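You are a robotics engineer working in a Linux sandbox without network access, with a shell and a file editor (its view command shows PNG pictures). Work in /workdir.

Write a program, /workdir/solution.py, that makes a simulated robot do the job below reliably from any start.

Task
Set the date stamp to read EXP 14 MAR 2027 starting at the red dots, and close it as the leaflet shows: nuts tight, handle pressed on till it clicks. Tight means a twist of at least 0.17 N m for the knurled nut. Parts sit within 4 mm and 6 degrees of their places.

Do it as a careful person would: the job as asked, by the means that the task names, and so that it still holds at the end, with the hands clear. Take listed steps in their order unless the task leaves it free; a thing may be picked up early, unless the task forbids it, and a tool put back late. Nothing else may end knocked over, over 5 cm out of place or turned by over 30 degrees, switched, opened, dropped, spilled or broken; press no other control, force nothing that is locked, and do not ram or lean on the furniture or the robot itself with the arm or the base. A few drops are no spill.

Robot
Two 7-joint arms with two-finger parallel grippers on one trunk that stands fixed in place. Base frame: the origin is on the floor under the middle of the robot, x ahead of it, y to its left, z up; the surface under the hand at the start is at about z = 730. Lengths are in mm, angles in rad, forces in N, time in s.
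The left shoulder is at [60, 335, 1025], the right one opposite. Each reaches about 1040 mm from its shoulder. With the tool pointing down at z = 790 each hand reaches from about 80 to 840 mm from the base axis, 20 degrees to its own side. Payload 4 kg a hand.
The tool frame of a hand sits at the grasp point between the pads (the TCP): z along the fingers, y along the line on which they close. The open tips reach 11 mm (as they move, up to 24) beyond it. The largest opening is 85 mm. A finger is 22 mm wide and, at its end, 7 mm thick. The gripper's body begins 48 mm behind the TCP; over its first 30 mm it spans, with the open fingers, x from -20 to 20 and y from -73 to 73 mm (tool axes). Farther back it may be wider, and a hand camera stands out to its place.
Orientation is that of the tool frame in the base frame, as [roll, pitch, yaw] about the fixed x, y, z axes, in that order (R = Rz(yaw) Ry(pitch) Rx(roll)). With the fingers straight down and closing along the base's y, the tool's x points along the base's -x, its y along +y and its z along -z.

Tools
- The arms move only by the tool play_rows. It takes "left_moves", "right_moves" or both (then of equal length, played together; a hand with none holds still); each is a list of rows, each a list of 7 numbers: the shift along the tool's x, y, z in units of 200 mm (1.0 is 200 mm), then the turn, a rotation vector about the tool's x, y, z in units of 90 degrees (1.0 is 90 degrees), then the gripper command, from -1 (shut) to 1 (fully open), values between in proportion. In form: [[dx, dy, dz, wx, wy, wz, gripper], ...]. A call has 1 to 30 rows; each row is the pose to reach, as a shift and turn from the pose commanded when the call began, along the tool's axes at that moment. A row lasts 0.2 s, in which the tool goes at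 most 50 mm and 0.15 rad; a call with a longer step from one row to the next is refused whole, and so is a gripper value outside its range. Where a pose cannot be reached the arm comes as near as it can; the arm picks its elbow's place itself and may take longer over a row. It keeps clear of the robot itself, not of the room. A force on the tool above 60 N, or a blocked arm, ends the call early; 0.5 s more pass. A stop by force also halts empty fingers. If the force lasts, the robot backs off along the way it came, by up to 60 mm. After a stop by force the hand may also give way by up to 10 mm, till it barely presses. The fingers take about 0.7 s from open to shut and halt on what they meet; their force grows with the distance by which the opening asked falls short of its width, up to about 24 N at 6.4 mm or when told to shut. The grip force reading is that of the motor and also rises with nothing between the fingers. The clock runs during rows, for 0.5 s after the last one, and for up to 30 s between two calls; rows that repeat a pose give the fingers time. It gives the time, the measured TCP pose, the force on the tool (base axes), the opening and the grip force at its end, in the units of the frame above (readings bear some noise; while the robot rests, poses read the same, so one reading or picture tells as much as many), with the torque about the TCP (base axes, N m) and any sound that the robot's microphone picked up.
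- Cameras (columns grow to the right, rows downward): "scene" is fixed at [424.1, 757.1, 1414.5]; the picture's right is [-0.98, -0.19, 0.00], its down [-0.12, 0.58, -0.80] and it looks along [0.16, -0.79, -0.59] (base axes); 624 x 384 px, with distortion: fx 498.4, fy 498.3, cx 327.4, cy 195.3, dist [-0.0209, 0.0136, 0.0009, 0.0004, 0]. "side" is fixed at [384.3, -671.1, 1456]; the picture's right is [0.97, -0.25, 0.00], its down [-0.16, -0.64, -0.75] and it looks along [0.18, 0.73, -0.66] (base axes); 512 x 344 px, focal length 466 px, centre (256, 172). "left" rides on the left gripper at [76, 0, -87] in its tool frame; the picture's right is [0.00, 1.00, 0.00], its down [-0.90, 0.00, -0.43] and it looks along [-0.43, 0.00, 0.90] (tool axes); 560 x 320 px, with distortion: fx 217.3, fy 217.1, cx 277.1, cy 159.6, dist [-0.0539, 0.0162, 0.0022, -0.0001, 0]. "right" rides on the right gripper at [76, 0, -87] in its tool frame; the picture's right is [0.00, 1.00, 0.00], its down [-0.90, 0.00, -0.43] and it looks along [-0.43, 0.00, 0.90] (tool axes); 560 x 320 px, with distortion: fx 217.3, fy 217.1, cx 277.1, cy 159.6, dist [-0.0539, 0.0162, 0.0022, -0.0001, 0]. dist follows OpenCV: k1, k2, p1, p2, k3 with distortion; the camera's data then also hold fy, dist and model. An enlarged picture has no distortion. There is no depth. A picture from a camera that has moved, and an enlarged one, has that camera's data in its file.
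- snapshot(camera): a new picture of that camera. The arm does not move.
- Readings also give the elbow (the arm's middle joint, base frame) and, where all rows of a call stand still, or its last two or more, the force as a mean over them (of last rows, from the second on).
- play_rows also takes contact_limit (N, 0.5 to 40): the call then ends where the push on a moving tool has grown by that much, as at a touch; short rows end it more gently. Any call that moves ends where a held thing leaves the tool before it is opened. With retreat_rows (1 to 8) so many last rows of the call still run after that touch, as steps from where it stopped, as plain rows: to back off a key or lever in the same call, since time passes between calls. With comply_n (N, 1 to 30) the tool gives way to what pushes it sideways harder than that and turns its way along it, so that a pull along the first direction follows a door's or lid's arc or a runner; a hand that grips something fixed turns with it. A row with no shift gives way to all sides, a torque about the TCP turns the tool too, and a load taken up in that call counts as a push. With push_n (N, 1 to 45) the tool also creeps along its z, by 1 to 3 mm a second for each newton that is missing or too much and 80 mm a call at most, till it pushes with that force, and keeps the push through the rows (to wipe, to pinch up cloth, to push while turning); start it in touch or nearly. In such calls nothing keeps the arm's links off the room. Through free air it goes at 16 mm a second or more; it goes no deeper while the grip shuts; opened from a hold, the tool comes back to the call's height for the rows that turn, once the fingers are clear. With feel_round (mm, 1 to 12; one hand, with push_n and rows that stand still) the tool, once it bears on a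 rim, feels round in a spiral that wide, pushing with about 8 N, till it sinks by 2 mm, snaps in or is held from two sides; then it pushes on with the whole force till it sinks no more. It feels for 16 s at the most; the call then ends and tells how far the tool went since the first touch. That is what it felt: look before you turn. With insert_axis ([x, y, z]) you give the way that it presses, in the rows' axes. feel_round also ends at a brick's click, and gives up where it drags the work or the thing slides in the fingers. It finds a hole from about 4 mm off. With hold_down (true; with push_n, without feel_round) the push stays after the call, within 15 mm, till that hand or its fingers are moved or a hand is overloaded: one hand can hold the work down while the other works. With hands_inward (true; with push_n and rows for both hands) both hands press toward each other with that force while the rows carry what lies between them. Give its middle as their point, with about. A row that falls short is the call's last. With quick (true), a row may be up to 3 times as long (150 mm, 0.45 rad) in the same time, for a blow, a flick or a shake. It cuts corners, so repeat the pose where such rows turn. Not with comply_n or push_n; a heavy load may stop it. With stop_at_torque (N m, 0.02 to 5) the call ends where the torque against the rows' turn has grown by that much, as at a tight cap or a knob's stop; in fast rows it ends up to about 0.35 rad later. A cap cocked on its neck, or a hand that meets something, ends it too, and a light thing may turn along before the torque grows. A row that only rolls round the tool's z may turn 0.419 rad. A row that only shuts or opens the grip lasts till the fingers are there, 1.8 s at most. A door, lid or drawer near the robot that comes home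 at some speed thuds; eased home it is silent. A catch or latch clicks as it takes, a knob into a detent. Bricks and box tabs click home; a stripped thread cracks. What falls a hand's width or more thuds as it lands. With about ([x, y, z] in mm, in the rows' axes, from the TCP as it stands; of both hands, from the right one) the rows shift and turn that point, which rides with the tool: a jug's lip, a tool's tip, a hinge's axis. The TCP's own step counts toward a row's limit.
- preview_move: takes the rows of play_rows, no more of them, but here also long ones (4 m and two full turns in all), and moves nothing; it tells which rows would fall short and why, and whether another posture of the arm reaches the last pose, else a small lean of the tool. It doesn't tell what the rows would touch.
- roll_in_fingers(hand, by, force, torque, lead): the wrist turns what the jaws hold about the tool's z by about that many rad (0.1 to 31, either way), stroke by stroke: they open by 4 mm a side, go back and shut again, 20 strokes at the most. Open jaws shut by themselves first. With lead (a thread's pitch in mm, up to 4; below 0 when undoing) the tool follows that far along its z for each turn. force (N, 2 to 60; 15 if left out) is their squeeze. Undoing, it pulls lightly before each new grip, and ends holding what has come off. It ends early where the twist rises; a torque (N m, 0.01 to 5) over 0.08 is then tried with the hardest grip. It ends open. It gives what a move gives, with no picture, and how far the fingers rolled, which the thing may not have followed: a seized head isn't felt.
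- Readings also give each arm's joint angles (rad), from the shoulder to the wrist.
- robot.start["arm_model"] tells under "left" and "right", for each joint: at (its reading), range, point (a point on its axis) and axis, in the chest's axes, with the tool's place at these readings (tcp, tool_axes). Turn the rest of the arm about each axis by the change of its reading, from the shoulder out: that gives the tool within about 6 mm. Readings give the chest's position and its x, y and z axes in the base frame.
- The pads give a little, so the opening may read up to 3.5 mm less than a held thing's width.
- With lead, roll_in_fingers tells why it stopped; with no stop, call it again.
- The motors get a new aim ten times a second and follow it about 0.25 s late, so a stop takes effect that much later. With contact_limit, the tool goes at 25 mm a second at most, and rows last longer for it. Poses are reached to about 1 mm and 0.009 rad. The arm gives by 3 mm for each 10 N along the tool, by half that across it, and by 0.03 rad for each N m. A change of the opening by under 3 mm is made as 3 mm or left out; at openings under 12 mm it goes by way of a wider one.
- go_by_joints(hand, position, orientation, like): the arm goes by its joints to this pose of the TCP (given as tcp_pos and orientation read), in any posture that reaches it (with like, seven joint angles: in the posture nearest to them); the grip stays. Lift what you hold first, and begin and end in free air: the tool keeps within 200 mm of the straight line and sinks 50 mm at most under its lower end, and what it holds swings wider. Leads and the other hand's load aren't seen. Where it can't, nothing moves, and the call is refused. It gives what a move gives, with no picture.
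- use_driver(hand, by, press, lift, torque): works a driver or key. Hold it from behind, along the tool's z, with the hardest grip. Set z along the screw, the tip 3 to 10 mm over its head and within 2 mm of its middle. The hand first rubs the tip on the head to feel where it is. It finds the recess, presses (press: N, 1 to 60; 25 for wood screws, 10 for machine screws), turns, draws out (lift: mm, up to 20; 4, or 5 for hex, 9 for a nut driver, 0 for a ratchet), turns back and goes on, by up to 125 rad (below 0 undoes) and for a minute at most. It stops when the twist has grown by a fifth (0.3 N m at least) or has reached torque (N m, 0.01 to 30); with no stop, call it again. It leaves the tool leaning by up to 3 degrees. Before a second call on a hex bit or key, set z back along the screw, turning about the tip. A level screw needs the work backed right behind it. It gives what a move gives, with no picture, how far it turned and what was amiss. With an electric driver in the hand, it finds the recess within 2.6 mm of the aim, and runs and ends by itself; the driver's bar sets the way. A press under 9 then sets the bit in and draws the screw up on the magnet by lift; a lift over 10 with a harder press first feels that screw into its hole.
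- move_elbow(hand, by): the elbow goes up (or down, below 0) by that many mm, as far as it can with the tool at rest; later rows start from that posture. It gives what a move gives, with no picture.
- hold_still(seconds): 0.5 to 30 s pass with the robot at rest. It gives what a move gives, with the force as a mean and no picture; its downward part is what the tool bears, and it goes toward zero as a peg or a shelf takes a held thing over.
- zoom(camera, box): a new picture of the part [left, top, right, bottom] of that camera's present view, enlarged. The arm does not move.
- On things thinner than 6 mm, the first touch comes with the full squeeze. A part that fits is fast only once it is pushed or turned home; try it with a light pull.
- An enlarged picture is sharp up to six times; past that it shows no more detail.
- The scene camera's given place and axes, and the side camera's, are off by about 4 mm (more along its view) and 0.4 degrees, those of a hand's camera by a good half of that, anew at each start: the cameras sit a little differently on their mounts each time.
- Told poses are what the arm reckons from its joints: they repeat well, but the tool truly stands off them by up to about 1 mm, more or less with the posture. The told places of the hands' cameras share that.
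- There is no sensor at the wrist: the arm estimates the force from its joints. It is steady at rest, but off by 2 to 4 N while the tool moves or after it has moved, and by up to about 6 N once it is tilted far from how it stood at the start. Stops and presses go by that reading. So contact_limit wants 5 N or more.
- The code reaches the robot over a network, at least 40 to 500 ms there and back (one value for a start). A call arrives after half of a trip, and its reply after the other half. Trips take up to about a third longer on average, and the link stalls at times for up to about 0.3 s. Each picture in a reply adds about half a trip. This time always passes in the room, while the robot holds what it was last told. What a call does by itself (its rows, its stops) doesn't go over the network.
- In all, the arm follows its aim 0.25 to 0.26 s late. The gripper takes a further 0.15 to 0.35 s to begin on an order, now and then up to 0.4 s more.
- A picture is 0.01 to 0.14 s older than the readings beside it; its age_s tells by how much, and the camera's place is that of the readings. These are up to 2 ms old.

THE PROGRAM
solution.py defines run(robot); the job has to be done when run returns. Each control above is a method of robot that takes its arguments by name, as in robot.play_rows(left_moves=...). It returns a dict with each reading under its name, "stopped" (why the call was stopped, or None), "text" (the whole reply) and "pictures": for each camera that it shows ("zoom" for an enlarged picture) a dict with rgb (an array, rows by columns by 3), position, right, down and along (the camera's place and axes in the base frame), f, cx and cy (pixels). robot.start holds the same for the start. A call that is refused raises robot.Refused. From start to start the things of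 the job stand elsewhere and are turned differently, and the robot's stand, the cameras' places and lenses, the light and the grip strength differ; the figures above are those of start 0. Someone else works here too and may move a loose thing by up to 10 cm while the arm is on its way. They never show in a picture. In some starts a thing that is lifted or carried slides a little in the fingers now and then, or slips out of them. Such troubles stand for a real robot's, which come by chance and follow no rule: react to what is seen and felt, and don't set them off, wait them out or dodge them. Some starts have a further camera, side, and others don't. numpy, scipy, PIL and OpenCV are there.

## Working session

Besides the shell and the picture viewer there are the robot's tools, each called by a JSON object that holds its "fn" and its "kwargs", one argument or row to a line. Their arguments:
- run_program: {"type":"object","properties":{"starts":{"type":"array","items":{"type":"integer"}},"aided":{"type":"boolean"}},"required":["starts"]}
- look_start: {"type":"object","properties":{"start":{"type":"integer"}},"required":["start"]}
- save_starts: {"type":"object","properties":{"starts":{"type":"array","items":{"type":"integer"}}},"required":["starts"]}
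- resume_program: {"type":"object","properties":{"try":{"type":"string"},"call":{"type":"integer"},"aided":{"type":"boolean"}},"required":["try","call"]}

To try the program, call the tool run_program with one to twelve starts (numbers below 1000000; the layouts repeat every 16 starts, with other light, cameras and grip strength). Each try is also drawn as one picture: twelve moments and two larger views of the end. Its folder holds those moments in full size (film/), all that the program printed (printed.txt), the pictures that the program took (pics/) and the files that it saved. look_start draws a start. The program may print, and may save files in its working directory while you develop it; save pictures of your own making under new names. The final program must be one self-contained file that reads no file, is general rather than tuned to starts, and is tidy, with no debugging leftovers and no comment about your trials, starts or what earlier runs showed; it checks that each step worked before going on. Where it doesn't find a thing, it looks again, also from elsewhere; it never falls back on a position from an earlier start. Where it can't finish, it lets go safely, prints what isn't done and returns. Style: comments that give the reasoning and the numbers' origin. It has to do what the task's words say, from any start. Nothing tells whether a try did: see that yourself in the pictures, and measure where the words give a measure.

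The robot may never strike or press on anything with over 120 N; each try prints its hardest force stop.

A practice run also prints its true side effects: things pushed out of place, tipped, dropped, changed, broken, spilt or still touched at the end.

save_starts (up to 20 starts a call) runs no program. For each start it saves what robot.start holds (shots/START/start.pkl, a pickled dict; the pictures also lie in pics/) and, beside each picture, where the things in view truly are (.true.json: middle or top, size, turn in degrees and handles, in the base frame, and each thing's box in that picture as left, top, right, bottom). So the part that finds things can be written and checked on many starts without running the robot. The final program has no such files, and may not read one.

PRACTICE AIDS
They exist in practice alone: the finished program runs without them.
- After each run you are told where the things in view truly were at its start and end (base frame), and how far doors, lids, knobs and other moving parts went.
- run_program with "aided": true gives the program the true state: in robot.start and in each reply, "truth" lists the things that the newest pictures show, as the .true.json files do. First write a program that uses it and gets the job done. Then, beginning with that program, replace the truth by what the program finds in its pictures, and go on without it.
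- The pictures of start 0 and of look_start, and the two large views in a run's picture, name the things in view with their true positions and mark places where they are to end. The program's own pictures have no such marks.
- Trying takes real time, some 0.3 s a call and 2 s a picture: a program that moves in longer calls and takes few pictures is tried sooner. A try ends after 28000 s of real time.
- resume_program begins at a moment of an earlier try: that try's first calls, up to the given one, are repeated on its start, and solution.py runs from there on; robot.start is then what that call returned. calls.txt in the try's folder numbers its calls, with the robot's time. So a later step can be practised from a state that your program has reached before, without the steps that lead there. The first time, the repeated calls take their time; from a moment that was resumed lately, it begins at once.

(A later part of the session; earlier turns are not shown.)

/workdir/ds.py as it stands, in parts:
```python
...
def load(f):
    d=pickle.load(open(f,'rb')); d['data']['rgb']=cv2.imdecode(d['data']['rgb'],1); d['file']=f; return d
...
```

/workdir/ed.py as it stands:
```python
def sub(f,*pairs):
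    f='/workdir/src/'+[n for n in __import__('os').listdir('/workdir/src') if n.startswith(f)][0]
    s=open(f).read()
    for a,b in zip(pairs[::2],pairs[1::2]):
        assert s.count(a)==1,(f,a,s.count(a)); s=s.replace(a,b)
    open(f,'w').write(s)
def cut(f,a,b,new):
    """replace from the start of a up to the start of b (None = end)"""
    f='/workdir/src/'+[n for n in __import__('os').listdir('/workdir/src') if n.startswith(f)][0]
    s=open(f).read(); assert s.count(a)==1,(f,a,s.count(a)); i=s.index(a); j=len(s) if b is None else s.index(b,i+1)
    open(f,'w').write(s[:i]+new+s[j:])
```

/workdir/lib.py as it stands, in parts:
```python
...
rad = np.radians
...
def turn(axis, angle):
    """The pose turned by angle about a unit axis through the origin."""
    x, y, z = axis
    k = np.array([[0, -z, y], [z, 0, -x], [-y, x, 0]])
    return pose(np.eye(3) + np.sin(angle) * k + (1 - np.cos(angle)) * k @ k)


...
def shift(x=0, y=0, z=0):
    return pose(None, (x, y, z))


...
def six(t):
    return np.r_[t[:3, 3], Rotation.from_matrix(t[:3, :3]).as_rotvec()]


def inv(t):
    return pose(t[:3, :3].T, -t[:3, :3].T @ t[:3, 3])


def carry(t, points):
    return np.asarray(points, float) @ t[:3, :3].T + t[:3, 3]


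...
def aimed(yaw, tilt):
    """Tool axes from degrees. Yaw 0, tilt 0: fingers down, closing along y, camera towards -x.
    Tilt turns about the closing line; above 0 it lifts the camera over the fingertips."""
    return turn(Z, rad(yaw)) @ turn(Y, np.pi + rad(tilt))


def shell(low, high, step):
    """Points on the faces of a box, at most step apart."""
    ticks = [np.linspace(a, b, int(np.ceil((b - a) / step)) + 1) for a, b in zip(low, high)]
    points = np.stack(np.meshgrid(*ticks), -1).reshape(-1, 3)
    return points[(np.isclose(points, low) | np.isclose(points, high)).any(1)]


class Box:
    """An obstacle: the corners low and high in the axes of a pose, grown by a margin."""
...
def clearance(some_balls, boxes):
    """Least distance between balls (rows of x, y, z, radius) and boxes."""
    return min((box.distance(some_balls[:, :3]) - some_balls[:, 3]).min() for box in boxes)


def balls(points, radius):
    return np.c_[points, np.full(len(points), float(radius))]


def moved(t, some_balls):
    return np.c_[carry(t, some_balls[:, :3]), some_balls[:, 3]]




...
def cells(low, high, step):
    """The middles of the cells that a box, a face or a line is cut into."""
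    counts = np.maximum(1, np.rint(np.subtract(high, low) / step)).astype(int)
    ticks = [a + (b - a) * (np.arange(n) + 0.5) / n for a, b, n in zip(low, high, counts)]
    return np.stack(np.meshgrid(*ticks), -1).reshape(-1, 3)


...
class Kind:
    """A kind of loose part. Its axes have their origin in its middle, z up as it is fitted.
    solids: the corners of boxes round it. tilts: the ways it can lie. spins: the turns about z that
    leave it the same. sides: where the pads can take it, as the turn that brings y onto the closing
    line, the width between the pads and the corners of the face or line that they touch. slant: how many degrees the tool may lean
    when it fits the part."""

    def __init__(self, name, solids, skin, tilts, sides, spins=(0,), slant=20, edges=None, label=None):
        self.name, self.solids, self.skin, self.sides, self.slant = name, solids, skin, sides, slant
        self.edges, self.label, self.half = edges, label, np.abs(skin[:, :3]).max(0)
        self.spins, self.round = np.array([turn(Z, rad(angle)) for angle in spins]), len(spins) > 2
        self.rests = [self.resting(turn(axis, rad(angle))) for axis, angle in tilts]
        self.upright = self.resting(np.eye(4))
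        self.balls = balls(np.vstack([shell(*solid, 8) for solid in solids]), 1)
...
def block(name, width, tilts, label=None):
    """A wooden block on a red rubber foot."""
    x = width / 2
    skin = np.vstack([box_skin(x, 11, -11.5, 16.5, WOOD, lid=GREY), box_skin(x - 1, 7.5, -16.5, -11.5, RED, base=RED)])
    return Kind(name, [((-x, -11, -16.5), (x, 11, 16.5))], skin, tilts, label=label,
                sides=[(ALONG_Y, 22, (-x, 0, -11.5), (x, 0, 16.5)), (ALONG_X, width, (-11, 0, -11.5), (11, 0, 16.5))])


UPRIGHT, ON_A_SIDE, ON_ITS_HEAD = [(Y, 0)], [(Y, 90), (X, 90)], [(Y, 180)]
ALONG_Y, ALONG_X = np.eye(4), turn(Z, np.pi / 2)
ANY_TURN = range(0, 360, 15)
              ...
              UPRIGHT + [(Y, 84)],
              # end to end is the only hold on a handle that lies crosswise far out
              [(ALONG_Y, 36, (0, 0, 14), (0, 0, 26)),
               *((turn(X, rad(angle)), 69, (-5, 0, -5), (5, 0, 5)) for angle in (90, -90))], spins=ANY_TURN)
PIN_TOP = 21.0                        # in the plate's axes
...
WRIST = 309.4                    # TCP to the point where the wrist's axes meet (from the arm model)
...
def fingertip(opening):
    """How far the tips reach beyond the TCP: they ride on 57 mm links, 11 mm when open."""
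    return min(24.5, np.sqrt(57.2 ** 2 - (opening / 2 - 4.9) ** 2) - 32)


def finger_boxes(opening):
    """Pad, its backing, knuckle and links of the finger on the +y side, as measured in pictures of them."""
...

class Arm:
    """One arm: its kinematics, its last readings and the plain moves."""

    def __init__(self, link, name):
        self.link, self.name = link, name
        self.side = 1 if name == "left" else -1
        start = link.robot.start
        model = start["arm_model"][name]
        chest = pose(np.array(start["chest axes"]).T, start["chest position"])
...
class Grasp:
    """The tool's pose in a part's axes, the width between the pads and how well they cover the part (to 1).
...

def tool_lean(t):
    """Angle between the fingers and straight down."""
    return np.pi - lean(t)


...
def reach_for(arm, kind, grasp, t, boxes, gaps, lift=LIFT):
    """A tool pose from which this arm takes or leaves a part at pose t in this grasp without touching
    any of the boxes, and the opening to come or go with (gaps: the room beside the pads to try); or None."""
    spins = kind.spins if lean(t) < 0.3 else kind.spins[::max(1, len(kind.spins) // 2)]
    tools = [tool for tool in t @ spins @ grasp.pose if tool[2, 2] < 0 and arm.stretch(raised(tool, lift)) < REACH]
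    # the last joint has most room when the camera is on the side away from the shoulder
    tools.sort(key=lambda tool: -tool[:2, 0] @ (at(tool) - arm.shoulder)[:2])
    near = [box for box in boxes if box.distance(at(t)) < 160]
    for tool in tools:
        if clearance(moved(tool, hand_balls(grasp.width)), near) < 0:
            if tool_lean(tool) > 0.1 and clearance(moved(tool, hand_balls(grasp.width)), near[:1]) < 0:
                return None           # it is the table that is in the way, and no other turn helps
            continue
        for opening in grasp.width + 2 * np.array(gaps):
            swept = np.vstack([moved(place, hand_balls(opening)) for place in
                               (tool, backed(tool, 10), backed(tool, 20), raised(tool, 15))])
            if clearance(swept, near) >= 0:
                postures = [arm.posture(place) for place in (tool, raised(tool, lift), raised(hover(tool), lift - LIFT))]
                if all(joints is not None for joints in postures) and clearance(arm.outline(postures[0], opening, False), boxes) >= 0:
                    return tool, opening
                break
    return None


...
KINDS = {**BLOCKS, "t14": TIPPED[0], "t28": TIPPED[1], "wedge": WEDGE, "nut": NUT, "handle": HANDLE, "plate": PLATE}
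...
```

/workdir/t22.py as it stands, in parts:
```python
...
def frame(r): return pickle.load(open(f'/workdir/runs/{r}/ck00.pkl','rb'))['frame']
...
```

```bash
cd /workdir && cat src/50_finding.py; cut -c1-150 src/15_labels.py | head -30; cat lg.py dbg.py
```

```text
# ---------------------------------------------------------------- finding things

FLAT = (1, 1, 0, 0, 0, 1)             # a standing thing shifts sideways and turns about the vertical


def patches(picture, mask, z, least, most):
    """The middles at height z of the connected patches of a mask that are least to most mm^2 large."""
    count, _, stats, middles = cv2.connectedComponentsWithStats(mask.astype(np.uint8))
    points = picture.point(middles[1:count], z)
    areas = stats[1:count, cv2.CC_STAT_AREA] / picture.scale(points) ** 2
    order = np.argsort(-areas)
    return points[order][(least < areas[order]) & (areas[order] < most)]


def find_frame(picture, z):
    """The frame's pose, tried in every direction from each red spot, or None."""
    poses = np.array([shift(*spot) @ turn(Z, rad(angle)) @ shift(94, side)
                      for spot in patches(picture, picture.votes[RED] > 0, z, 20, 260)
                      for angle in range(0, 360, 4) for side in (-12, 12)])
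    if len(poses):
        votes, _ = picture.overlap(FRAME_SKIN, poses, picture.votes)
        t, _, match = fit_skin([(picture, picture.votes)], FRAME_SKIN, poses[votes.argmax()], (4, 4, 0, 0, 0, 0.04))
        if match > 0.45:
            return t
    return None


@lru_cache(maxsize=None)
def label_bank():
    """Every label at every turn of 5 degrees on 37 x 37 mm: (name, turn), pattern and the cells it covers."""
    keys, patterns, masks = [], [], []
    for name, label in LABELS.items():
        for angle in range(0, 360, 5):
            middle = (np.array(label.shape[::-1]) - 1) / 2
            warp = cv2.getRotationMatrix2D(tuple(middle), angle, 1)
            warp[:, 2] += 18 - middle
            mask = cv2.warpAffine(np.ones_like(label), warp, (37, 37)).ravel() > 0.7
            pattern = cv2.warpAffine(label, warp, (37, 37), borderMode=cv2.BORDER_REPLICATE).ravel()
            pattern = (pattern - pattern[mask].mean()) * mask
            keys.append((name, rad(angle)))
            patterns.append(unit(pattern))
            masks.append(mask)
    return keys, np.array(patterns, np.float32), np.array(masks, np.float32)


def label_guesses(picture, frame):
    """Where labels may face up: for each place, the three best guesses of kind and pose."""
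    top = frame @ shift(z=BOARD + 33)
    corners = carry(inv(top), picture.point(picture.size * np.array([(0, 0), (0, 1), (1, 0), (1, 1)]), top[2, 3]))
    low, high = np.maximum(corners.min(0)[:2], SEARCHED[0]), np.minimum(corners.max(0)[:2], SEARCHED[1])
    if (high - low).min() < 30:
        return
    # the picture as from straight above, 1 mm to a cell
    x, y = np.meshgrid(np.arange(low[0] - 18, high[0] + 18), np.arange(high[1] + 18, low[1] - 18, -1))
    points = carry(top, np.dstack([x, y, 0 * x]))
    image = picture.sample(picture.brightness(points[len(x) // 2, x.shape[1] // 2]), picture.pixels(points))
    # only where thin dark strokes lie on something bright is it worth comparing
    paper = cv2.morphologyEx(image, cv2.MORPH_CLOSE, np.ones((6, 6)))
    ink = cv2.blur(paper - image, (11, 11)) / (cv2.blur(paper, (11, 11)) + 10)
    grey = cv2.blur(picture.sample(picture.votes[GREY], picture.pixels(points)), (9, 9))
    printed = picture.sample(picture.outline([leaflet(frame)]).astype(np.float32), picture.pixels(points)) > 0
    rows, columns = np.nonzero(((ink > 0.07) & (grey > 0.5) & picture.shows(points) & ~printed)[18:-18, 18:-18])
    if not len(rows):
        return
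    keys, patterns, masks = label_bank()
    windows = np.lib.stride_tricks.sliding_window_view(image, (37, 37))[rows, columns].reshape(len(rows), -1)
    strength = np.sqrt(np.maximum(windows ** 2 @ masks.T - (windows @ masks.T) ** 2 / masks.sum(1), 1e3))
    scores, places = windows @ patterns.T / strength, points[rows + 18, columns + 18]
    while scores.max() > 0.55:
        near = np.linalg.norm(places - places[scores.max(1).argmax()], axis=1)
        guesses = []
        for _ in range(3):
            row, k = np.unravel_index(np.where(near[:, None] < 9, scores, 0).argmax(), scores.shape)
            name, angle = keys[k]
            guesses.append((BLOCKS[name], shift(*places[row] - 16.5 * Z) @ turn(Z, heading(frame) + angle)))
            scores[np.ix_(near < 9, [key[0] == name and np.cos(key[1] - angle) > 0.8 for key in keys])] = 0
        scores[near < 11] = 0
        yield guesses


def showing(pictures, kind, t):
    """Whether the pictures together show all of a part; of the long plate, nearly all."""
    seen = np.any([picture.shows(carry(t, kind.balls[:, :3])) for picture in pictures], 0)
    return seen.mean() >= (0.85 if kind is PLATE else 1)


def find_blocks(pictures, frame):
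    """The blocks whose labels face up."""
    found = []
    for picture in pictures:
        for guesses in label_guesses(picture, frame):
            t = guesses[0][1]
            if any(gap(t, thing.pose) < 11 for thing in found) or not showing([picture], *guesses[0]):
                continue
            # a block beside the board stands lower, so farther along the line of sight
            lower = picture.point(picture.pixels(at(t) + 16.5 * Z), frame[2, 3] + TABLE + 33) - 16.5 * Z
            drop = shift(*lower - at(t)) if floor(frame, lower) < frame[2, 3] + BOARD else np.eye(4)
            fits = [(kind, *fit_label([picture], kind, drop @ guess, (1, 1, 0, 0, 0, 0.07))) for kind, guess in guesses]
            # the 0 has no underline: only its place within the rim tells which way up it is
            kind, t, match = max(fits, key=lambda fit: fit[2] + 0.3 * likeness(picture, fit[0], fit[1][None])[0])
            if match > 0.86 and not any(gap(t, thing.pose) < 11 for thing in found):
                found.append(Thing(kind, t, match))
    return found


# the colour by which each kind is spotted and the least and most mm^2 of it that it can show
SIGNS = ((RED, [HANDLE], 500, 3000), (BRASS, [WEDGE], 100, 1200), (DARK, [NUT], 170, 1100),
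         (WOOD, TIPPED, 130, 1800), (GLASS, [PLATE], 1500, 9000))


def opened(votes):
    """Where the votes are for a colour, without specks and thin lines."""
    return cv2.morphologyEx((votes > 0).astype(np.uint8), cv2.MORPH_OPEN, np.ones((3, 3)))


def find_things(pictures, frame, known):
    """All loose things that these pictures show, but for those known to be there."""
    found = [thing for thing in find_blocks(pictures, frame) if all(gap(thing.pose, old.pose) > 8 for old in known)]
    views = [(picture, picture.votes * ~picture.outline(stamp_frame(frame) + [leaflet(frame)], 1.5)) for picture in pictures]
    for picture, votes in views:       # the grey table is bluer than the mat, too
        votes[GLASS] *= on_board(frame, picture.point(np.indices(picture.size).T, frame[2, 3] + BOARD))

    def explain(thing):
        """A thing's pixels have no say about any other."""
        for picture, votes in views:
            votes[:, picture.outline(thing.boxes(), 1.5)] = 0

    for thing in found + known:
        explain(thing)
    for (colour, kinds, least, most), (picture, votes) in product(SIGNS, views):
        for point in patches(picture, opened(votes[colour]), frame[2, 3] + BOARD + kinds[0].half.min(), least, most):
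            place = carry(inv(frame), point)[:2]
            searched = (SEARCHED[0] < place).all() and (place < SEARCHED[1]).all()
            if searched and all(gap(shift(*point), thing.pose) > 12 for thing in found):
                thing = fit_part(views, kinds, [np.r_[point[:2], floor(frame, point)]])
                if thing:
                    found.append(thing)
                    explain(thing)
    return found


def find_on_stamp(pictures, frame, fitted, kind):
    """A part of this kind that has dropped onto the stamp, or None. It may lie at any height there,
    which takes pictures from several sides."""
    colour, kinds, least, most = next(sign for sign in SIGNS if kind in sign[1] or kind.label is not None and sign[1] is TIPPED)
    alike = [box for thing in fitted if colour in thing.kind.skin[:, 6] for box in thing.boxes()]
    alike += stamp_frame(frame)[3:] if colour == WOOD else []       # the cradle
    views = [(picture, picture.votes * ~picture.outline(alike + [leaflet(frame)], 1)) for picture in pictures]
    picture, votes = views[0]
    found = []
    for point in patches(picture, opened(votes[colour]), frame[2, 3] + TYPE_TOP, least, 1.3 * most):
        if on_frame(frame, point, 30):
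            spots = [picture.point(picture.pixels(point), frame[2, 3] + z + 12) - 12 * Z for z in range(-18, 36, 5)]
            found.append(fit_part(views, [other for other in kinds if other.half[0] == kind.half[0]], spots))
    return max((thing for thing in found if thing and thing.match > 0.4), key=lambda thing: thing.match, default=None)


def fit_part(views, kinds, spots):
    """The part of one of these kinds, lying in whichever way on one of the spots, that fits the votes best."""
    views = [view for view in views if view[0].shows(spots[0] + kinds[0].half[0] * np.array([X, -X, Y, -Y])).any()]
    if not views:
        return None
    fits = []
    for kind in kinds:
        size = kind.half.max()
        for rest in kind.rests:
            poses = np.array([shift(*spot) @ turn(Z, rad(angle)) @ rest for spot in spots for angle in range(0, 360, 10)])
            votes = sum(picture.overlap(kind.matt(rest), poses, votes)[0] for picture, votes in views)
            guess, spread = poses[votes.argmax()], (size / 3, min(size / 3, 8), 0, 0, 0, min(0.15, 8 / size))
            fits.append((kind, *fit_skin(views, kind.matt(rest), guess, spread, level(guess @ inv(rest))[:3, :3], 7)))
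    # shadows and reflections blur the outline, so a nut or wedge counts as tipped only if that fits clearly better
    kind, t, _, _ = max(fits, key=lambda fit: fit[2] * (1.2 if fit[0].edges is not None and lean(fit[1]) < 0.1 else 1))
    if not showing([picture for picture, _ in views], kind, t):
        return None
    t, _, match = fit_skin(views, kind.matt(t), t, (1.5, 1.5, 0, 0, 0, 1.5 / kind.half.max()))
    return Thing(kind, t, match) if match > 0.2 else None


# ---------------------------------------------------------------- the labels on the type blocks
# Each label as the hand camera sees it from above, one character per cell, with its wooden rim.

LABEL_CELL = 0.989                    # mm
SHADES = "@#%*+=-:. "
FIGURES = """
*============*|+============+|+============+|+-----------=+|+============+|+=--=========+|+============+
=............+|=.          .=|=.          .=|-.         ..=|=........   .=|-            =|=.   ........=
=.    ..    .+|=            =|=            =|-           .=|=.           =|-            =|=           .=
=.  :=**=:  .+|=    :=+-   .=|=   :=++=:   =|-   :=++=:  .=|=.    .-==:  =|=  -======-  =|= :=====++=:.=
=. :%@@@@%: .+|=  .=%@@*   .+|=  -%@@@@%-  =|-  =#@@@@%- .=|=.    -#@@-  =|= .%@@@@@@*  =|=.=@@@@@@@@=.=
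=..*@#=+#@+..+|=..+##@@*   .+|= .%@#++#@%..=|- :#@%=+#@%..=|=.   .%@@@-  =|= .#@*====-  =|= :+****%@@-.=
=.:#@= .+@#:.+|+..%*-%@*   .+|= -##-  +@#:.=|- -%%:  +@#:.=|=.  .+@%@@-  =|= .#@=       =|=     ..*@*..=
=.-@#-  -@#-.+|+..:..%@*   .+|= .::.  =@#:.=|-  ..   +@#:.=|=.  -#%=#@-  =|= :#@=:::.  .=|=      =@#- .=
=.=@#:  -@@-.+|+.   .%@*   .+|=      :%@%..=|=    .:=##+..=|=. .%#-:#@-  =|=.:#@%###*: .=|=     :%@+. .=
=.=@#:  -@@=.+|+.   .%@*.  .+|=     :*@#-  =|=    =#@#+. .=|=..+@+.:#@-  =|=.-@@@%#@@%:.=|=    .+@#:  .=
=.=@#:  -@@=.=|+.   .%@*.  .+|=    :%@#=.  =|=    -*%##=..=|=.:#%: :#@-  =|=.:**=::+@@=.=|=    :#@+   .=
=.=@#:  -@@-.=|+.   .%@*.  .+|=   -%@%-    =|=     ..+@#-.=|=.*@*--=@@+:.=|+.......:#@+.=|=    +@#:   .=
= -#@-  =@#:.=|+.   .%@*   .+|=. -#@%:     =|= :--   :#@=.=|=:%@@@@@@@@%:=|+..::...:#@+.=|=   .%@*.   .=
= .%@+..*@%..=|=    .%@*.  .+|=..%@%:....  =|=.+##- .=@@=.=|=.+****%@@%+.=|+.=##-..=@@=.=|=   :#@=    .=
=  +@#**@@= .=|= .+**#@#**-.=|=.=@@#*****-.=|= -#@#**#@#:.=|=      :#@-  =|+.-#@#**#@%:.=|=   =@@-    .=
=  .*#@@#+. .=|= .#@@@@@@@+.=|=.+@@@@@@@#=.=|=  =#@@@@#=..=|=      :##-  =|+..=#@@@@%-..=|=   =@#:    .=
=   .:==:.  .=|=  --------:.=|=.:========: =|=   :=++=:...+|=      .--.  =|+. .:-==-.. .=|=   :--.    .=
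=            =|=  ..........=|=. ........  =|=  ..........+|=        .   =|+............=|=    ...... .=
=            =|=.+%%%%%%%%+.=|=.+********+.=|=.+********+:+|=.+********+.=|+:+********+.=|=.+********+.=
=            =|=.+********+.=|=.+********+.=|=.+%%%%%%%%*:+|=.+********+.=|+:*%%%%%%%%+.=|=.+***%%%%%+.=
=.          .=|=............=|=............=|=..::::::::::+|=. ..........=|+............+|=............=
+============+|+============+|+============+|+============*|+============+|*++++++++====*|+============+
import sys,re
# lg.py RUN [from [to]] [-v]: the log, without call lines unless -v
a=[x for x in sys.argv[1:] if x!='-v']; v='-v' in sys.argv
lo=int(a[1]) if len(a)>1 else 0; hi=int(a[2]) if len(a)>2 else 10**9; n=0
for l in open(f'/workdir/runs/{a[0]}/log.txt'):
    m=re.match(r'  \[(\d+)\]',l)
    if m: n=int(m[1])
    if lo<=n<=hi and (v or not m) and not l.startswith('cal '):
        l=re.sub(r'np\.float\d+\(([^)]*)\)|array\((\[[^]]*\])\)',lambda k:k[1] or k[2],l.strip()); l=re.sub(r' +',' ',l).replace(', ',',').replace('[ ','[').replace(' ]',']').replace(' ,',',')
        print((l if m else f'{n}: {l}')[:420])
import ds,lib,cv2,numpy as np
from lib import *
from mont import mont
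np.set_printoptions(suppress=True,precision=2,linewidth=170)
def P(r,n): return ds.pic(ds.load(f'/workdir/runs/{r}/p{n:04d}.pkl'))
def show(p,edges,t,reach=1.5,hiders=(),crop=None,up=3):
    pts,found,across=p.match(edges,t,reach,hiders); im=cv2.resize(p.raw[...,::-1],None,fx=up,fy=up,interpolation=cv2.INTER_CUBIC)
    px=p.pixels(carry(t,pts))
    for a,b in zip(px,found):
        cv2.circle(im,tuple(np.rint((a+.5)*up-.5).astype(int).tolist()),1,(255,255,0),-1); cv2.circle(im,tuple(np.rint((b+.5)*up-.5).astype(int).tolist()),1,(0,0,255),-1)
    if crop:
        c=(p.pixels(at(t))*up).astype(int); h=int(crop*p.scale(at(t))*up); im=cv2.copyMakeBorder(im,h,h,h,h,0)[c[1]:c[1]+2*h,c[0]:c[0]+2*h]; im=cv2.resize(im,(400,400),interpolation=cv2.INTER_AREA)
    return im
def resid(p,edges,t,reach=1.5,hiders=()):
    """mean offset, in mm in the part's own axes, of found edge per straight edge"""
    pts,found,across=p.match(edges,t,reach,hiders); m=((p.pixels(carry(t,pts))-found)*across).sum(1)
    return pts,m
import fake,glob
def job(run,k=None):
    n=int(run.split('start')[1])%16
    f=sorted(glob.glob(f'/workdir/runs/{run}/ck*.pkl'))[-1] if k is None else f'/workdir/runs/{run}/ck{k:02d}.pkl'
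    j,done=restore(fake.FR(n),f); return j,done
def view(items,cols=2,sc=1.0):
    ims=[]
    for it in items:
        if isinstance(it,tuple): im=P(*it).raw[...,::-1].copy(); cv2.putText(im,f'{it[0][-7:]}:{it[1]}',(3,16),0,0.5,(0,255,255),1)
        else: im=it
        ims.append(im)
    mont(ims,'/workdir/v/a.png',cols,sc)
def crop(p,point,mm=45,px=200,im=None):
    im=p.raw[...,::-1] if im is None else im
    c=p.pixels(np.array(point,float)).astype(int); h=int(mm*p.scale(np.array(point,float)))
    return cv2.resize(cv2.copyMakeBorder(np.ascontiguousarray(im),h,h,h,h,0)[c[1]:c[1]+2*h,c[0]:c[0]+2*h],(px,px),interpolation=cv2.INTER_CUBIC)
```

```bash
cd /workdir && cat exph.py expw.py; cat ed.py build.py fake.py; cat t21.py | head -40; ls runs | tail -30; cp -r src src_020
```

```text
def run(robot):
    job, done = restore(robot, "/workdir/runs/020_start43/ck15.pkl")
    L = job.link.log
    def truth(arm):
        r = robot.snapshot(camera=arm.name)
        return [(t["centre"], t["tilt"]) for t in r["truth"] if "handle" in t["name"]]
    arm, tool, opening = job.line_up(HANDLE, (0, 0, PLATE_TOP + 34.5))
    heights = (30, 24, 19)
    L("axes", tool[:3, :3].round(2).tolist())
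    for k, offset in enumerate([(0, -3, 0)] * 3 + [(-3, 0, 0)] * 3 + [(0, 3, 0)] * 3+ [(3.5, 0, 0)] * 3):
        aim = shift(*job.frame[:3, :3] @ offset) @ tool
        for height in heights:
            if arm.steer(raised(aim, height), 6, contact_limit=TOUCH)["stopped"]:
                break
        else:
            L("before", at(arm.now), truth(arm))
            arm.steer(raised(aim, -1.5), 3, contact_limit=TOUCH)
        proud = arm.now[2, 3] - tool[2, 3]
        L("seat", at(arm.now), round(proud, 1), np.round(offset, 1), truth(arm))
        arm.picture(carry(arm.now @ arm.held.pose, (0, 0, -30)), 50)
        arm.slide((22 - proud) * Z)
        heights = [19]
    arm.slide(40 * Z)

def run(robot):
    job, done = restore(robot, "/workdir/runs/020_start42/ck08.pkl")
    L = job.link.log
    def truth(arm):
        r = robot.snapshot(camera=arm.name)
        return [(t["name"][:9], t["centre"], t["tilt"]) for t in r["truth"] if "wedge" in t["name"] or "seven" in t["name"]]
    x = (-SLOT_END + 0.3 + 140 + SLOT_END) / 2
    arm, tool, opening = job.line_up(WEDGE, (x, 0, TYPE_TOP - 14))
    R = job.frame[:3, :3]
    arm.steer(raised(tool, 36), 6)
    for offset in [(dx, 0, 0) for dx in (0, 1, 2, 3, 4, 5, 6)] + [(0, dy, 0) for dy in (0.7, -0.7, 1.2, -1.2, 1.7, -1.7, 2.5, -2.5)] + [(-1, 0, 0), (-2, 0, 0), (-3, 0, 0), (-4, 0, 0)]:
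        aim = shift(*R @ offset) @ tool
        before = None
        for height in (31, 24, 17, 14.5):
            if arm.steer(raised(aim, height), 6, contact_limit=TOUCH)["stopped"]:
                break
            before = ((at(arm.now) - at(tool)) @ R).round(1)
        else:
            arm.steer(raised(aim, 4), 3, contact_limit=TOUCH)
        L("seat", offset[:2], before, ((at(arm.now) - at(tool)) @ R).round(1), bool(job.link.last["stopped"]), (arm.read("contact_force") @ R).round(0), truth(arm))
        arm.slide((35 - (arm.now[2, 3] - tool[2, 3])) * Z, 8)
    for k in range(2):
        job.lower(arm, raised(tool, 18), (16,), 3, [(3.5, 0, 0), (6, 0, 0)])
        for dx in (0, -1, -2, -3, -4):
            arm.steer(shift(*R @ (dx, 0, 16)) @ tool, 2)
            L("side", dx, ((at(arm.now) - at(tool)) @ R).round(1), (arm.read("contact_force") @ R).round(0), truth(arm))
            arm.picture(at(tool) - 20 * Z, 70)
        arm.steer(shift(*R @ (2, 0, 16)) @ tool, 2)
        L("back", truth(arm))
        arm.slide(20 * Z)
def sub(f,*pairs):
    f='/workdir/src/'+[n for n in __import__('os').listdir('/workdir/src') if n.startswith(f)][0]
    s=open(f).read()
    for a,b in zip(pairs[::2],pairs[1::2]):
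        assert s.count(a)==1,(f,a,s.count(a)); s=s.replace(a,b)
    open(f,'w').write(s)
def cut(f,a,b,new):
    """replace from the start of a up to the start of b (None = end)"""
    f='/workdir/src/'+[n for n in __import__('os').listdir('/workdir/src') if n.startswith(f)][0]
    s=open(f).read(); assert s.count(a)==1,(f,a,s.count(a)); i=s.index(a); j=len(s) if b is None else s.index(b,i+1)
    open(f,'w').write(s[:i]+new+s[j:])
import glob,sys,re
final='final' in sys.argv
src=''.join(open(f).read() for f in sorted(glob.glob('/workdir/src/[0-9]*.py')))
if final:
    src=re.sub(r'#DBG<\n.*?#DBG>\n','',src,flags=re.S)
    src=''.join(l for l in src.splitlines(True) if not l.rstrip().endswith('#DBG'))
open('/workdir/lib.py','w').write(src)
extra=[a for a in sys.argv[1:] if a.endswith('.py')]
for e in extra: src+='\n'+open(e).read()
open('/workdir/solution.py','w').write(src.rstrip()+'\n')
import pickle,numpy as np
from scipy.spatial.transform import Rotation as R
class FR:
    class Refused(Exception): pass
    def __init__(s,n): s.start=pickle.load(open(f'/workdir/shots/{n}/start.pkl','rb'))
# handle reach for all headings at the layouts' places
from t11 import *
for n in map(int,sys.argv[1:]):
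    j=setup(n); th=[t for t in j.things if t.kind is HANDLE]
    if not th: print(n,'no handle'); continue
    th=th[0]; j.things=[th]; p=at(th.pose).copy(); out=[]
    goal=j.frame@shift(0,0,61)
    fitting=[(a,g) for a,g in j.holds(HANDLE,goal) if g.fits and j.fit_for(a,HANDLE,g,goal)]
    t0=time.time()
    for yaw in range(0,360,30):
        th.pose=shift(*p[:2],742)@turn(Z,rad(yaw))@HANDLE.rests[1]
        m=j.plan(th,fitting)
        if m is None: out.append('--'); continue
        (a,g,tool,op),pl=m; t=next(pl)
        out.append(f"{np.degrees(tool_lean(tool)):.0f}/{np.degrees(np.arcsin(abs(tool[2,1]))):.0f}{'u' if lean(t)<.2 else 'L'}")
    print(n,p[:2].round(),*out,round(time.time()-t0),'s',flush=True)
018_start3
018_start4
018_start8
019_start16
019_start17
019_start18
019_start19
019_start21
019_start22
019_start24
019_start25
019_start26
019_start27
019_start28
019_start29
020_start20
020_start23
020_start30
020_start33
020_start34
020_start37
020_start40
020_start41
020_start42
020_start43
020_start44
020_start45
021_start43
022_start43
023_start42
```

```bash
cd /workdir && grep -h "check None" runs/0[12]*/log.txt | wc -l; grep -h "^check" runs/019*/log.txt runs/020*/log.txt | wc -l; grep -h "hold nothing" runs/*/log.txt | cut -c1-330 | head -3
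cat > old_grasps.py <<'EOF'
import pickle,time
from lib import *
out={}
for n,k in KINDS.items():
    t0=time.time(); out[n]=[(six(g.pose).round(2).tolist(),g.width,g.fits) for g in grasps(k)]; print(n,len(out[n]),sum(g[2] for g in out[n]),round(time.time()-t0,1))
import sys; pickle.dump(out,open(sys.argv[1],'wb'))
EOF
python3 old_grasps.py /tmp/g_old.pkl
cat > e1.py <<'EOF'
from ed import *
sub('20','''    leave it the same. sides: where the pads can take it, as the turn that brings y onto the closing
    line, the width between the pads and the corners of the face or line that they touch. slant: how many degrees the tool may lean
    when it fits the part."""''','''    leave it the same. sides: where the pads can take it, as the turn that brings y onto the closing
    line, the width between the pads and the corners of the face or line that they touch. It is fitted
    by the first of them, with the tool leaning by slant degrees at most."""''',
'''                sides=[(ALONG_Y, 22, (-x, 0, -11.5), (x, 0, 16.5)), (ALONG_X, width, (-11, 0, -11.5), (11, 0, 16.5))])''',
'''                sides=[(ALONG_Y, 22, (-x, 0, -11.5), (x, 0, 16.5)), (ALONG_X, width, (-11, 0, -11.5), (11, 0, 16.5)),
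                       (ALONG_Z, 33, (1 - x, 0, -7.5), (x - 1, 0, 7.5))])''',
'''ALONG_Y, ALONG_X = np.eye(4), turn(Z, np.pi / 2)''','''ALONG_X, ALONG_Y, ALONG_Z = turn(Z, np.pi / 2), np.eye(4), turn(X, np.pi / 2)''',
'''              # end to end is the only hold on a handle that lies crosswise far out
              [(ALONG_Y, 36, (0, 0, 14), (0, 0, 26)),
               *((turn(X, rad(angle)), 69, (-5, 0, -5), (5, 0, 5)) for angle in (90, -90))], spins=ANY_TURN)''',
'''              # It is fitted by its straight foot, since the knob pivots between the pads at each touch.
              # End to end is the only hold on a handle that lies crosswise far out.
              [(ALONG_Y, 24, (0, 0, -34.5), (0, 0, -16.5)), (ALONG_Y, 36, (0, 0, 14), (0, 0, 26)),
               *((closing, 69, (-5, 0, -5), (5, 0, 5)) for closing in (ALONG_Z, inv(ALONG_Z)))],
              spins=ANY_TURN, slant=55)''')
cut('30','@lru_cache(maxsize=None)\ndef hand_balls','class Arm:','''def hand_boxes(opening):
    """The hand in the tool frame: corners of boxes, each with a safety margin. That is small at the pads,
    which have to come close to things."""
    finger = [(*box, margin) for box, margin in zip(finger_boxes(opening), (1, 1, 4, 7))]
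    return [*finger, *(((x0, -y1, z0), (x1, -y0, z1), margin) for (x0, y0, z0), (x1, y1, z1), margin in finger),
            ((-18, -24, -80), (18, 24, -50), 4),            # palm
            ((-55, -19, -120), (-35, 19, -83), 7),          # box opposite the camera
            ((68, -21, -115), (99, 21, -84), 7),            # camera
            ((40, -45, -162), (78, 45, -143), 10)]          # housing on the wrist


@lru_cache(maxsize=None)
def hand_balls(opening):
    """The outline of hand and wrist in the tool frame. The larger the margin, the fewer balls it takes."""
    return np.vstack([*(balls(shell(low, high, 5 + 2.6 * margin), margin) for low, high, margin in hand_boxes(opening)),
                      balls([(0, 0, z) for z in (-115, -145, -180, -215)], 47),
                      balls([(0, 0, z) for z in (-260, -WRIST)], 68)])


''')
cut('60','@lru_cache(maxsize=None)\ndef grasps','def tool_lean','''@lru_cache(maxsize=None)
def grasps(kind):
    """The grasps of a kind: from all round each closing line, more or less deep and off the middle."""
    result, itself = [], balls(kind.skin[:, :3], 0)
    angles = [0, 180, *np.outer((4, 10, 20, 30, 45, 55, 65, 78, 90, 102, 115, 125, 135, 150), (1, -1)).ravel()]
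    for side, (closing, width, low, high) in enumerate(kind.sides):
        touch, is_line, tip = cells(low, high, 1), low[0] == high[0], fingertip(width)
        hand = [Box(np.eye(4), *box) for box in hand_boxes(width + 4)]
        for flip, angle, aside, deep in product((0,) if len(kind.spins) > 1 else (0, 180), angles,
                                                (0, -5.5, 5.5), (-5, -2, 1, 3.5, 7, 12)):
            t = shift(*touch.mean(0)) @ aimed(flip, angle) @ shift(aside, 0, deep - tip)
            x, _, z = carry(inv(t), touch).T
            # 10 mm of a line or 200 mm^2 of a face under the pad hold a part well
            cover = min(1, np.sum((np.abs(x) < 11) & (z < tip - 0.5)) / (10 if is_line else 200))
            # a line should cross the pad's middle, and the camera has to look down on the stamp
            fits = (side == 0 and abs(angle) <= kind.slant and angle >= -30 and cover > 0.55
                    and not (is_line and aside and angle < 45))
            t = closing @ t
            if cover > 0.4 and clearance(moved(inv(t), itself), hand) > 0.5:
                result.append(Grasp(t, width, cover - abs(aside) / 50, fits))
    return result


''')
sub('60','''        for opening in grasp.width + 2 * np.array(gaps):''','''        # open fingers have to pass a round part at its widest
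        for opening in max(grasp.width, kind.round * round(2 * kind.half[0])) + 2 * np.array(gaps):''')
EOF
python3 e1.py && python3 build.py && python3 old_grasps.py /tmp/g_new.pkl && python3 - <<'EOF'
import pickle
a,b=(pickle.load(open(f'/tmp/g_{n}.pkl','rb')) for n in ('old','new'))
for n in a:
    A={str(g) for g in a[n]};B={str(g) for g in b[n]}
    print(n,len(A-B),len(B-A),'fits lost',[g for g in A-B if 'True' in g][:3],'gained',[g for g in B-A if 'True' in g][:8])
EOF
```

```text
1
200
  [913] 1846.0 roll_in_fingers left {'by': 12.566370614359172, 'torque': 0.3, 'lead': 1.0} p[693.7, 119.4, 814.8] F[-1.3, -0.7, -0.2] T[-0.19, -0.22, 0.12] w0.0 g26.9 the jaws are shut, and hold nothing fingers rolled: 0.0 strokes: 0 stopped: the jaws are shut, and hold nothing
rolled -94.0 0.0 0.0 the jaws are shut, and hold nothing
MISSED turning a nut was stopped: the jaws are shut, and hold nothing
0 2028 232 0.3
1 2028 232 0.3
2 2028 232 0.3
3 2028 232 0.3
4 2028 232 0.3
5 2028 232 0.3
7 2028 232 0.3
EXP 2160 252 0.3
MAR 2160 252 0.3
MAY 2160 252 0.3
t14 2028 232 0.3
t28 2160 252 0.3
wedge 1012 116 0.1
nut 360 12 0.1
handle 852 28 0.2
plate 93 14 0.1
0 2740 232 2.2
1 2740 232 2.2
2 2740 232 2.2
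3 2740 232 2.1
4 2740 232 2.2
5 2740 232 2.2
7 2740 232 2.2
EXP 3116 252 3.4
MAR 3116 252 3.4
MAY 3116 252 3.3
t14 2740 232 2.3
t28 3116 252 3.5
wedge 1012 116 0.8
nut 360 12 0.2
handle 1107 14 1.6
plate 91 12 0.7
0 762 1474 fits lost ['([-9.06, 0.0, 22.23, 3.13, -0.0, 0.27], 22, np.True_)', '([12.35, 0.0, 20.35, -0.0, -2.79, -0.0], 22, np.True_)', '([-0.81, 0.0, 29.55, -0.0, -2.97, -0.0], 22, np.True_)'] gained ['([5.5, 0.0, 29.0, 0.0, 3.14, 0.0], 22, True)', '([10.02, -0.0, 27.64, -3.13, 0.0, 0.27], 22, True)', '([7.34, -0.0, 28.55, -3.14, 0.0, 0.11], 22, True)', '([-3.64, 0.0, 29.32, -0.0, -3.07, -0.0], 22, True)', '([3.64, -0.0, 29.32, 3.14, -0.0, 0.11], 22, True)', '([-2.06, 0.0, 31.93, 3.14, -0.0, 0.11], 22, True)', '([-0.29, 0.0, 32.51, -0.0, -2.97, -0.0], 22, True)', '([9.5, 0.0, 24.69, -0.0, -2.97, -0.0], 22, True)']
1 762 1474 fits lost ['([-9.06, 0.0, 22.23, 3.13, -0.0, 0.27], 22, np.True_)', '([12.35, 0.0, 20.35, -0.0, -2.79, -0.0], 22, np.True_)', '([-0.81, 0.0, 29.55, -0.0, -2.97, -0.0], 22, np.True_)'] gained ['([5.5, 0.0, 29.0, 0.0, 3.14, 0.0], 22, True)', '([10.02, -0.0, 27.64, -3.13, 0.0, 0.27], 22, True)', '([7.34, -0.0, 28.55, -3.14, 0.0, 0.11], 22, True)', '([-3.64, 0.0, 29.32, -0.0, -3.07, -0.0], 22, True)', '([3.64, -0.0, 29.32, 3.14, -0.0, 0.11], 22, True)', '([-2.06, 0.0, 31.93, 3.14, -0.0, 0.11], 22, True)', '([-0.29, 0.0, 32.51, -0.0, -2.97, -0.0], 22, True)', '([9.5, 0.0, 24.69, -0.0, -2.97, -0.0], 22, True)']
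2 762 1474 fits lost ['([-9.06, 0.0, 22.23, 3.13, -0.0, 0.27], 22, np.True_)', '([12.35, 0.0, 20.35, -0.0, -2.79, -0.0], 22, np.True_)', '([-0.81, 0.0, 29.55, -0.0, -2.97, -0.0], 22, np.True_)'] gained ['([5.5, 0.0, 29.0, 0.0, 3.14, 0.0], 22, True)', '([10.02, -0.0, 27.64, -3.13, 0.0, 0.27], 22, True)', '([7.34, -0.0, 28.55, -3.14, 0.0, 0.11], 22, True)', '([-3.64, 0.0, 29.32, -0.0, -3.07, -0.0], 22, True)', '([3.64, -0.0, 29.32, 3.14, -0.0, 0.11], 22, True)', '([-2.06, 0.0, 31.93, 3.14, -0.0, 0.11], 22, True)', '([-0.29, 0.0, 32.51, -0.0, -2.97, -0.0], 22, True)', '([9.5, 0.0, 24.69, -0.0, -2.97, -0.0], 22, True)']
3 762 1474 fits lost ['([-9.06, 0.0, 22.23, 3.13, -0.0, 0.27], 22, np.True_)', '([12.35, 0.0, 20.35, -0.0, -2.79, -0.0], 22, np.True_)', '([-0.81, 0.0, 29.55, -0.0, -2.97, -0.0], 22, np.True_)'] gained ['([5.5, 0.0, 29.0, 0.0, 3.14, 0.0], 22, True)', '([10.02, -0.0, 27.64, -3.13, 0.0, 0.27], 22, True)', '([7.34, -0.0, 28.55, -3.14, 0.0, 0.11], 22, True)', '([-3.64, 0.0, 29.32, -0.0, -3.07, -0.0], 22, True)', '([3.64, -0.0, 29.32, 3.14, -0.0, 0.11], 22, True)', '([-2.06, 0.0, 31.93, 3.14, -0.0, 0.11], 22, True)', '([-0.29, 0.0, 32.51, -0.0, -2.97, -0.0], 22, True)', '([9.5, 0.0, 24.69, -0.0, -2.97, -0.0], 22, True)']
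4 762 1474 fits lost ['([-9.06, 0.0, 22.23, 3.13, -0.0, 0.27], 22, np.True_)', '([12.35, 0.0, 20.35, -0.0, -2.79, -0.0], 22, np.True_)', '([-0.81, 0.0, 29.55, -0.0, -2.97, -0.0], 22, np.True_)'] gained ['([5.5, 0.0, 29.0, 0.0, 3.14, 0.0], 22, True)', '([10.02, -0.0, 27.64, -3.13, 0.0, 0.27], 22, True)', '([7.34, -0.0, 28.55, -3.14, 0.0, 0.11], 22, True)', '([-3.64, 0.0, 29.32, -0.0, -3.07, -0.0], 22, True)', '([3.64, -0.0, 29.32, 3.14, -0.0, 0.11], 22, True)', '([-2.06, 0.0, 31.93, 3.14, -0.0, 0.11], 22, True)', '([-0.29, 0.0, 32.51, -0.0, -2.97, -0.0], 22, True)', '([9.5, 0.0, 24.69, -0.0, -2.97, -0.0], 22, True)']
5 762 1474 fits lost ['([-9.06, 0.0, 22.23, 3.13, -0.0, 0.27], 22, np.True_)', '([12.35, 0.0, 20.35, -0.0, -2.79, -0.0], 22, np.True_)', '([-0.81, 0.0, 29.55, -0.0, -2.97, -0.0], 22, np.True_)'] gained ['([5.5, 0.0, 29.0, 0.0, 3.14, 0.0], 22, True)', '([10.02, -0.0, 27.64, -3.13, 0.0, 0.27], 22, True)', '([7.34, -0.0, 28.55, -3.14, 0.0, 0.11], 22, True)', '([-3.64, 0.0, 29.32, -0.0, -3.07, -0.0], 22, True)', '([3.64, -0.0, 29.32, 3.14, -0.0, 0.11], 22, True)', '([-2.06, 0.0, 31.93, 3.14, -0.0, 0.11], 22, True)', '([-0.29, 0.0, 32.51, -0.0, -2.97, -0.0], 22, True)', '([9.5, 0.0, 24.69, -0.0, -2.97, -0.0], 22, True)']
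7 762 1474 fits lost ['([-9.06, 0.0, 22.23, 3.13, -0.0, 0.27], 22, np.True_)', '([12.35, 0.0, 20.35, -0.0, -2.79, -0.0], 22, np.True_)', '([-0.81, 0.0, 29.55, -0.0, -2.97, -0.0], 22, np.True_)'] gained ['([5.5, 0.0, 29.0, 0.0, 3.14, 0.0], 22, True)', '([10.02, -0.0, 27.64, -3.13, 0.0, 0.27], 22, True)', '([7.34, -0.0, 28.55, -3.14, 0.0, 0.11], 22, True)', '([-3.64, 0.0, 29.32, -0.0, -3.07, -0.0], 22, True)', '([3.64, -0.0, 29.32, 3.14, -0.0, 0.11], 22, True)', '([-2.06, 0.0, 31.93, 3.14, -0.0, 0.11], 22, True)', '([-0.29, 0.0, 32.51, -0.0, -2.97, -0.0], 22, True)', '([9.5, 0.0, 24.69, -0.0, -2.97, -0.0], 22, True)']
EXP 834 1790 fits lost ['([7.54, -0.0, 31.54, -3.14, 0.0, 0.11], 22, np.True_)', '([10.54, -0.0, 30.6, -3.13, 0.0, 0.27], 22, np.True_)', '([-2.06, 0.0, 31.93, 3.14, -0.0, 0.11], 22, np.True_)'] gained ['([-2.06, 0.0, 31.93, 3.14, -0.0, 0.11], 22, True)', '([-0.29, 0.0, 32.51, -0.0, -2.97, -0.0], 22, True)', '([5.5, -0.0, 32.0, -3.14, 0.0, 0.0], 22, True)', '([2.06, -0.0, 31.93, -3.14, 0.0, 0.11], 22, True)', '([-10.09, 0.0, 30.22, 0.0, 2.79, 0.0], 22, True)', '([-7.54, 0.0, 31.54, 3.14, -0.0, 0.11], 22, True)', '([3.43, 0.0, 32.31, 0.0, 3.07, 0.0], 22, True)', '([-0.0, 0.0, 32.0, 0.0, 3.14, 0.0], 22, True)']
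MAR 834 1790 fits lost ['([7.54, -0.0, 31.54, -3.14, 0.0, 0.11], 22, np.True_)', '([10.54, -0.0, 30.6, -3.13, 0.0, 0.27], 22, np.True_)', '([-2.06, 0.0, 31.93, 3.14, -0.0, 0.11], 22, np.True_)'] gained ['([-2.06, 0.0, 31.93, 3.14, -0.0, 0.11], 22, True)', '([-0.29, 0.0, 32.51, -0.0, -2.97, -0.0], 22, True)', '([5.5, -0.0, 32.0, -3.14, 0.0, 0.0], 22, True)', '([2.06, -0.0, 31.93, -3.14, 0.0, 0.11], 22, True)', '([-10.09, 0.0, 30.22, 0.0, 2.79, 0.0], 22, True)', '([-7.54, 0.0, 31.54, 3.14, -0.0, 0.11], 22, True)', '([3.43, 0.0, 32.31, 0.0, 3.07, 0.0], 22, True)', '([-0.0, 0.0, 32.0, 0.0, 3.14, 0.0], 22, True)']
MAY 834 1790 fits lost ['([7.54, -0.0, 31.54, -3.14, 0.0, 0.11], 22, np.True_)', '([10.54, -0.0, 30.6, -3.13, 0.0, 0.27], 22, np.True_)', '([-2.06, 0.0, 31.93, 3.14, -0.0, 0.11], 22, np.True_)'] gained ['([-2.06, 0.0, 31.93, 3.14, -0.0, 0.11], 22, True)', '([-0.29, 0.0, 32.51, -0.0, -2.97, -0.0], 22, True)', '([5.5, -0.0, 32.0, -3.14, 0.0, 0.0], 22, True)', '([2.06, -0.0, 31.93, -3.14, 0.0, 0.11], 22, True)', '([-10.09, 0.0, 30.22, 0.0, 2.79, 0.0], 22, True)', '([-7.54, 0.0, 31.54, 3.14, -0.0, 0.11], 22, True)', '([3.43, 0.0, 32.31, 0.0, 3.07, 0.0], 22, True)', '([-0.0, 0.0, 32.0, 0.0, 3.14, 0.0], 22, True)']
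t14 762 1474 fits lost ['([-9.06, 0.0, 22.23, 3.13, -0.0, 0.27], 22, np.True_)', '([12.35, 0.0, 20.35, -0.0, -2.79, -0.0], 22, np.True_)', '([-0.81, 0.0, 29.55, -0.0, -2.97, -0.0], 22, np.True_)'] gained ['([5.5, 0.0, 29.0, 0.0, 3.14, 0.0], 22, True)', '([10.02, -0.0, 27.64, -3.13, 0.0, 0.27], 22, True)', '([7.34, -0.0, 28.55, -3.14, 0.0, 0.11], 22, True)', '([-3.64, 0.0, 29.32, -0.0, -3.07, -0.0], 22, True)', '([3.64, -0.0, 29.32, 3.14, -0.0, 0.11], 22, True)', '([-2.06, 0.0, 31.93, 3.14, -0.0, 0.11], 22, True)', '([-0.29, 0.0, 32.51, -0.0, -2.97, -0.0], 22, True)', '([9.5, 0.0, 24.69, -0.0, -2.97, -0.0], 22, True)']
t28 834 1790 fits lost ['([7.54, -0.0, 31.54, -3.14, 0.0, 0.11], 22, np.True_)', '([10.54, -0.0, 30.6, -3.13, 0.0, 0.27], 22, np.True_)', '([-2.06, 0.0, 31.93, 3.14, -0.0, 0.11], 22, np.True_)'] gained ['([-2.06, 0.0, 31.93, 3.14, -0.0, 0.11], 22, True)', '([-0.29, 0.0, 32.51, -0.0, -2.97, -0.0], 22, True)', '([5.5, -0.0, 32.0, -3.14, 0.0, 0.0], 22, True)', '([2.06, -0.0, 31.93, -3.14, 0.0, 0.11], 22, True)', '([-10.09, 0.0, 30.22, 0.0, 2.79, 0.0], 22, True)', '([-7.54, 0.0, 31.54, 3.14, -0.0, 0.11], 22, True)', '([3.43, 0.0, 32.31, 0.0, 3.07, 0.0], 22, True)', '([-0.0, 0.0, 32.0, 0.0, 3.14, 0.0], 22, True)']
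wedge 382 382 fits lost ['([0.81, 0.0, 27.05, 0.0, 2.97, 0.0], 22, np.True_)', '([5.12, 0.0, 29.05, -0.0, -2.97, -0.0], 22, np.True_)', '([0.29, 0.0, 30.01, 0.0, 2.97, 0.0], 22, np.True_)'] gained ['([-7.13, 0.0, 23.06, 0.0, 3.07, 0.0], 22, True)', '([0.29, 0.0, 30.01, 0.0, 2.97, 0.0], 22, True)', '([13.21, 0.0, 20.2, -0.0, -2.79, -0.0], 22, True)', '([-7.34, 0.0, 26.05, 0.0, 3.07, 0.0], 22, True)', '([3.85, 0.0, 23.83, 0.0, 3.07, 0.0], 22, True)', '([-3.9, 0.0, 26.78, 0.0, 2.79, 0.0], 22, True)', '([-9.5, 0.0, 22.19, 0.0, 2.97, 0.0], 22, True)', '([-5.5, 0.0, 23.5, 0.0, 3.14, 0.0], 22, True)']
nut 316 316 fits lost ['([-0.0, 0.0, 21.0, 0.0, 3.14, 0.0], 24, np.True_)', '([-1.64, 0.0, 23.44, 0.0, 3.07, 0.0], 24, np.True_)', '([1.64, 0.0, 23.44, -0.0, -3.07, -0.0], 24, np.True_)'] gained ['([-0.0, 0.0, 21.0, 0.0, 3.14, 0.0], 24, True)', '([-0.0, 0.0, 23.5, 0.0, 3.14, 0.0], 24, True)', '([1.64, 0.0, 23.44, -0.0, -3.07, -0.0], 24, True)', '([-1.64, 0.0, 23.44, 0.0, 3.07, 0.0], 24, True)']
handle 28 283 fits lost ['([-0.0, 0.0, 40.18, 0.0, 3.14, 0.0], 36, np.True_)', '([-1.58, 0.0, 42.62, 0.0, 3.07, 0.0], 36, np.True_)', '([-0.0, 0.0, 42.68, 0.0, 3.14, 0.0], 36, np.True_)'] gained ['([10.24, 0.0, -18.33, -0.0, -2.18, -0.0], 24, True)', '([16.26, 0.0, -17.01, -0.0, -2.36, -0.0], 24, True)', '([14.34, 0.0, -15.46, -0.0, -2.18, -0.0], 24, True)', '([17.2, 0.0, -13.45, -0.0, -2.18, -0.0], 24, True)', '([13.39, 0.0, -22.84, -0.0, -2.18, -0.0], 24, True)', '([12.73, 0.0, -20.55, -0.0, -2.36, -0.0], 24, True)', '([22.4, 0.0, -16.53, -0.0, -2.18, -0.0], 24, True)', '([14.05, 0.0, -8.95, -0.0, -2.18, -0.0], 24, True)']
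plate 49 47 fits lost ['([-0.0, -8.04, 35.08, -2.03, 2.03, 0.36], 8, np.True_)', '([0.0, 8.04, 35.08, 2.03, -2.03, 0.36], 8, np.True_)', '([0.0, 4.08, 36.14, 2.13, -2.13, 0.19], 8, np.True_)'] gained ['([0.0, 8.04, 35.08, 2.03, -2.03, 0.36], 8, True)', '([-0.0, -1.64, 36.44, -2.19, 2.19, 0.08], 8, True)', '([0.0, 1.64, 36.44, 2.19, -2.19, 0.08], 8, True)', '([-0.0, -0.0, 36.5, -2.22, 2.22, 0.0], 8, True)', '([-0.0, -4.08, 36.14, -2.13, 2.13, 0.19], 8, True)', '([-0.0, -8.04, 35.08, -2.03, 2.03, 0.36], 8, True)', '([0.0, 4.08, 36.14, 2.13, -2.13, 0.19], 8, True)']
```

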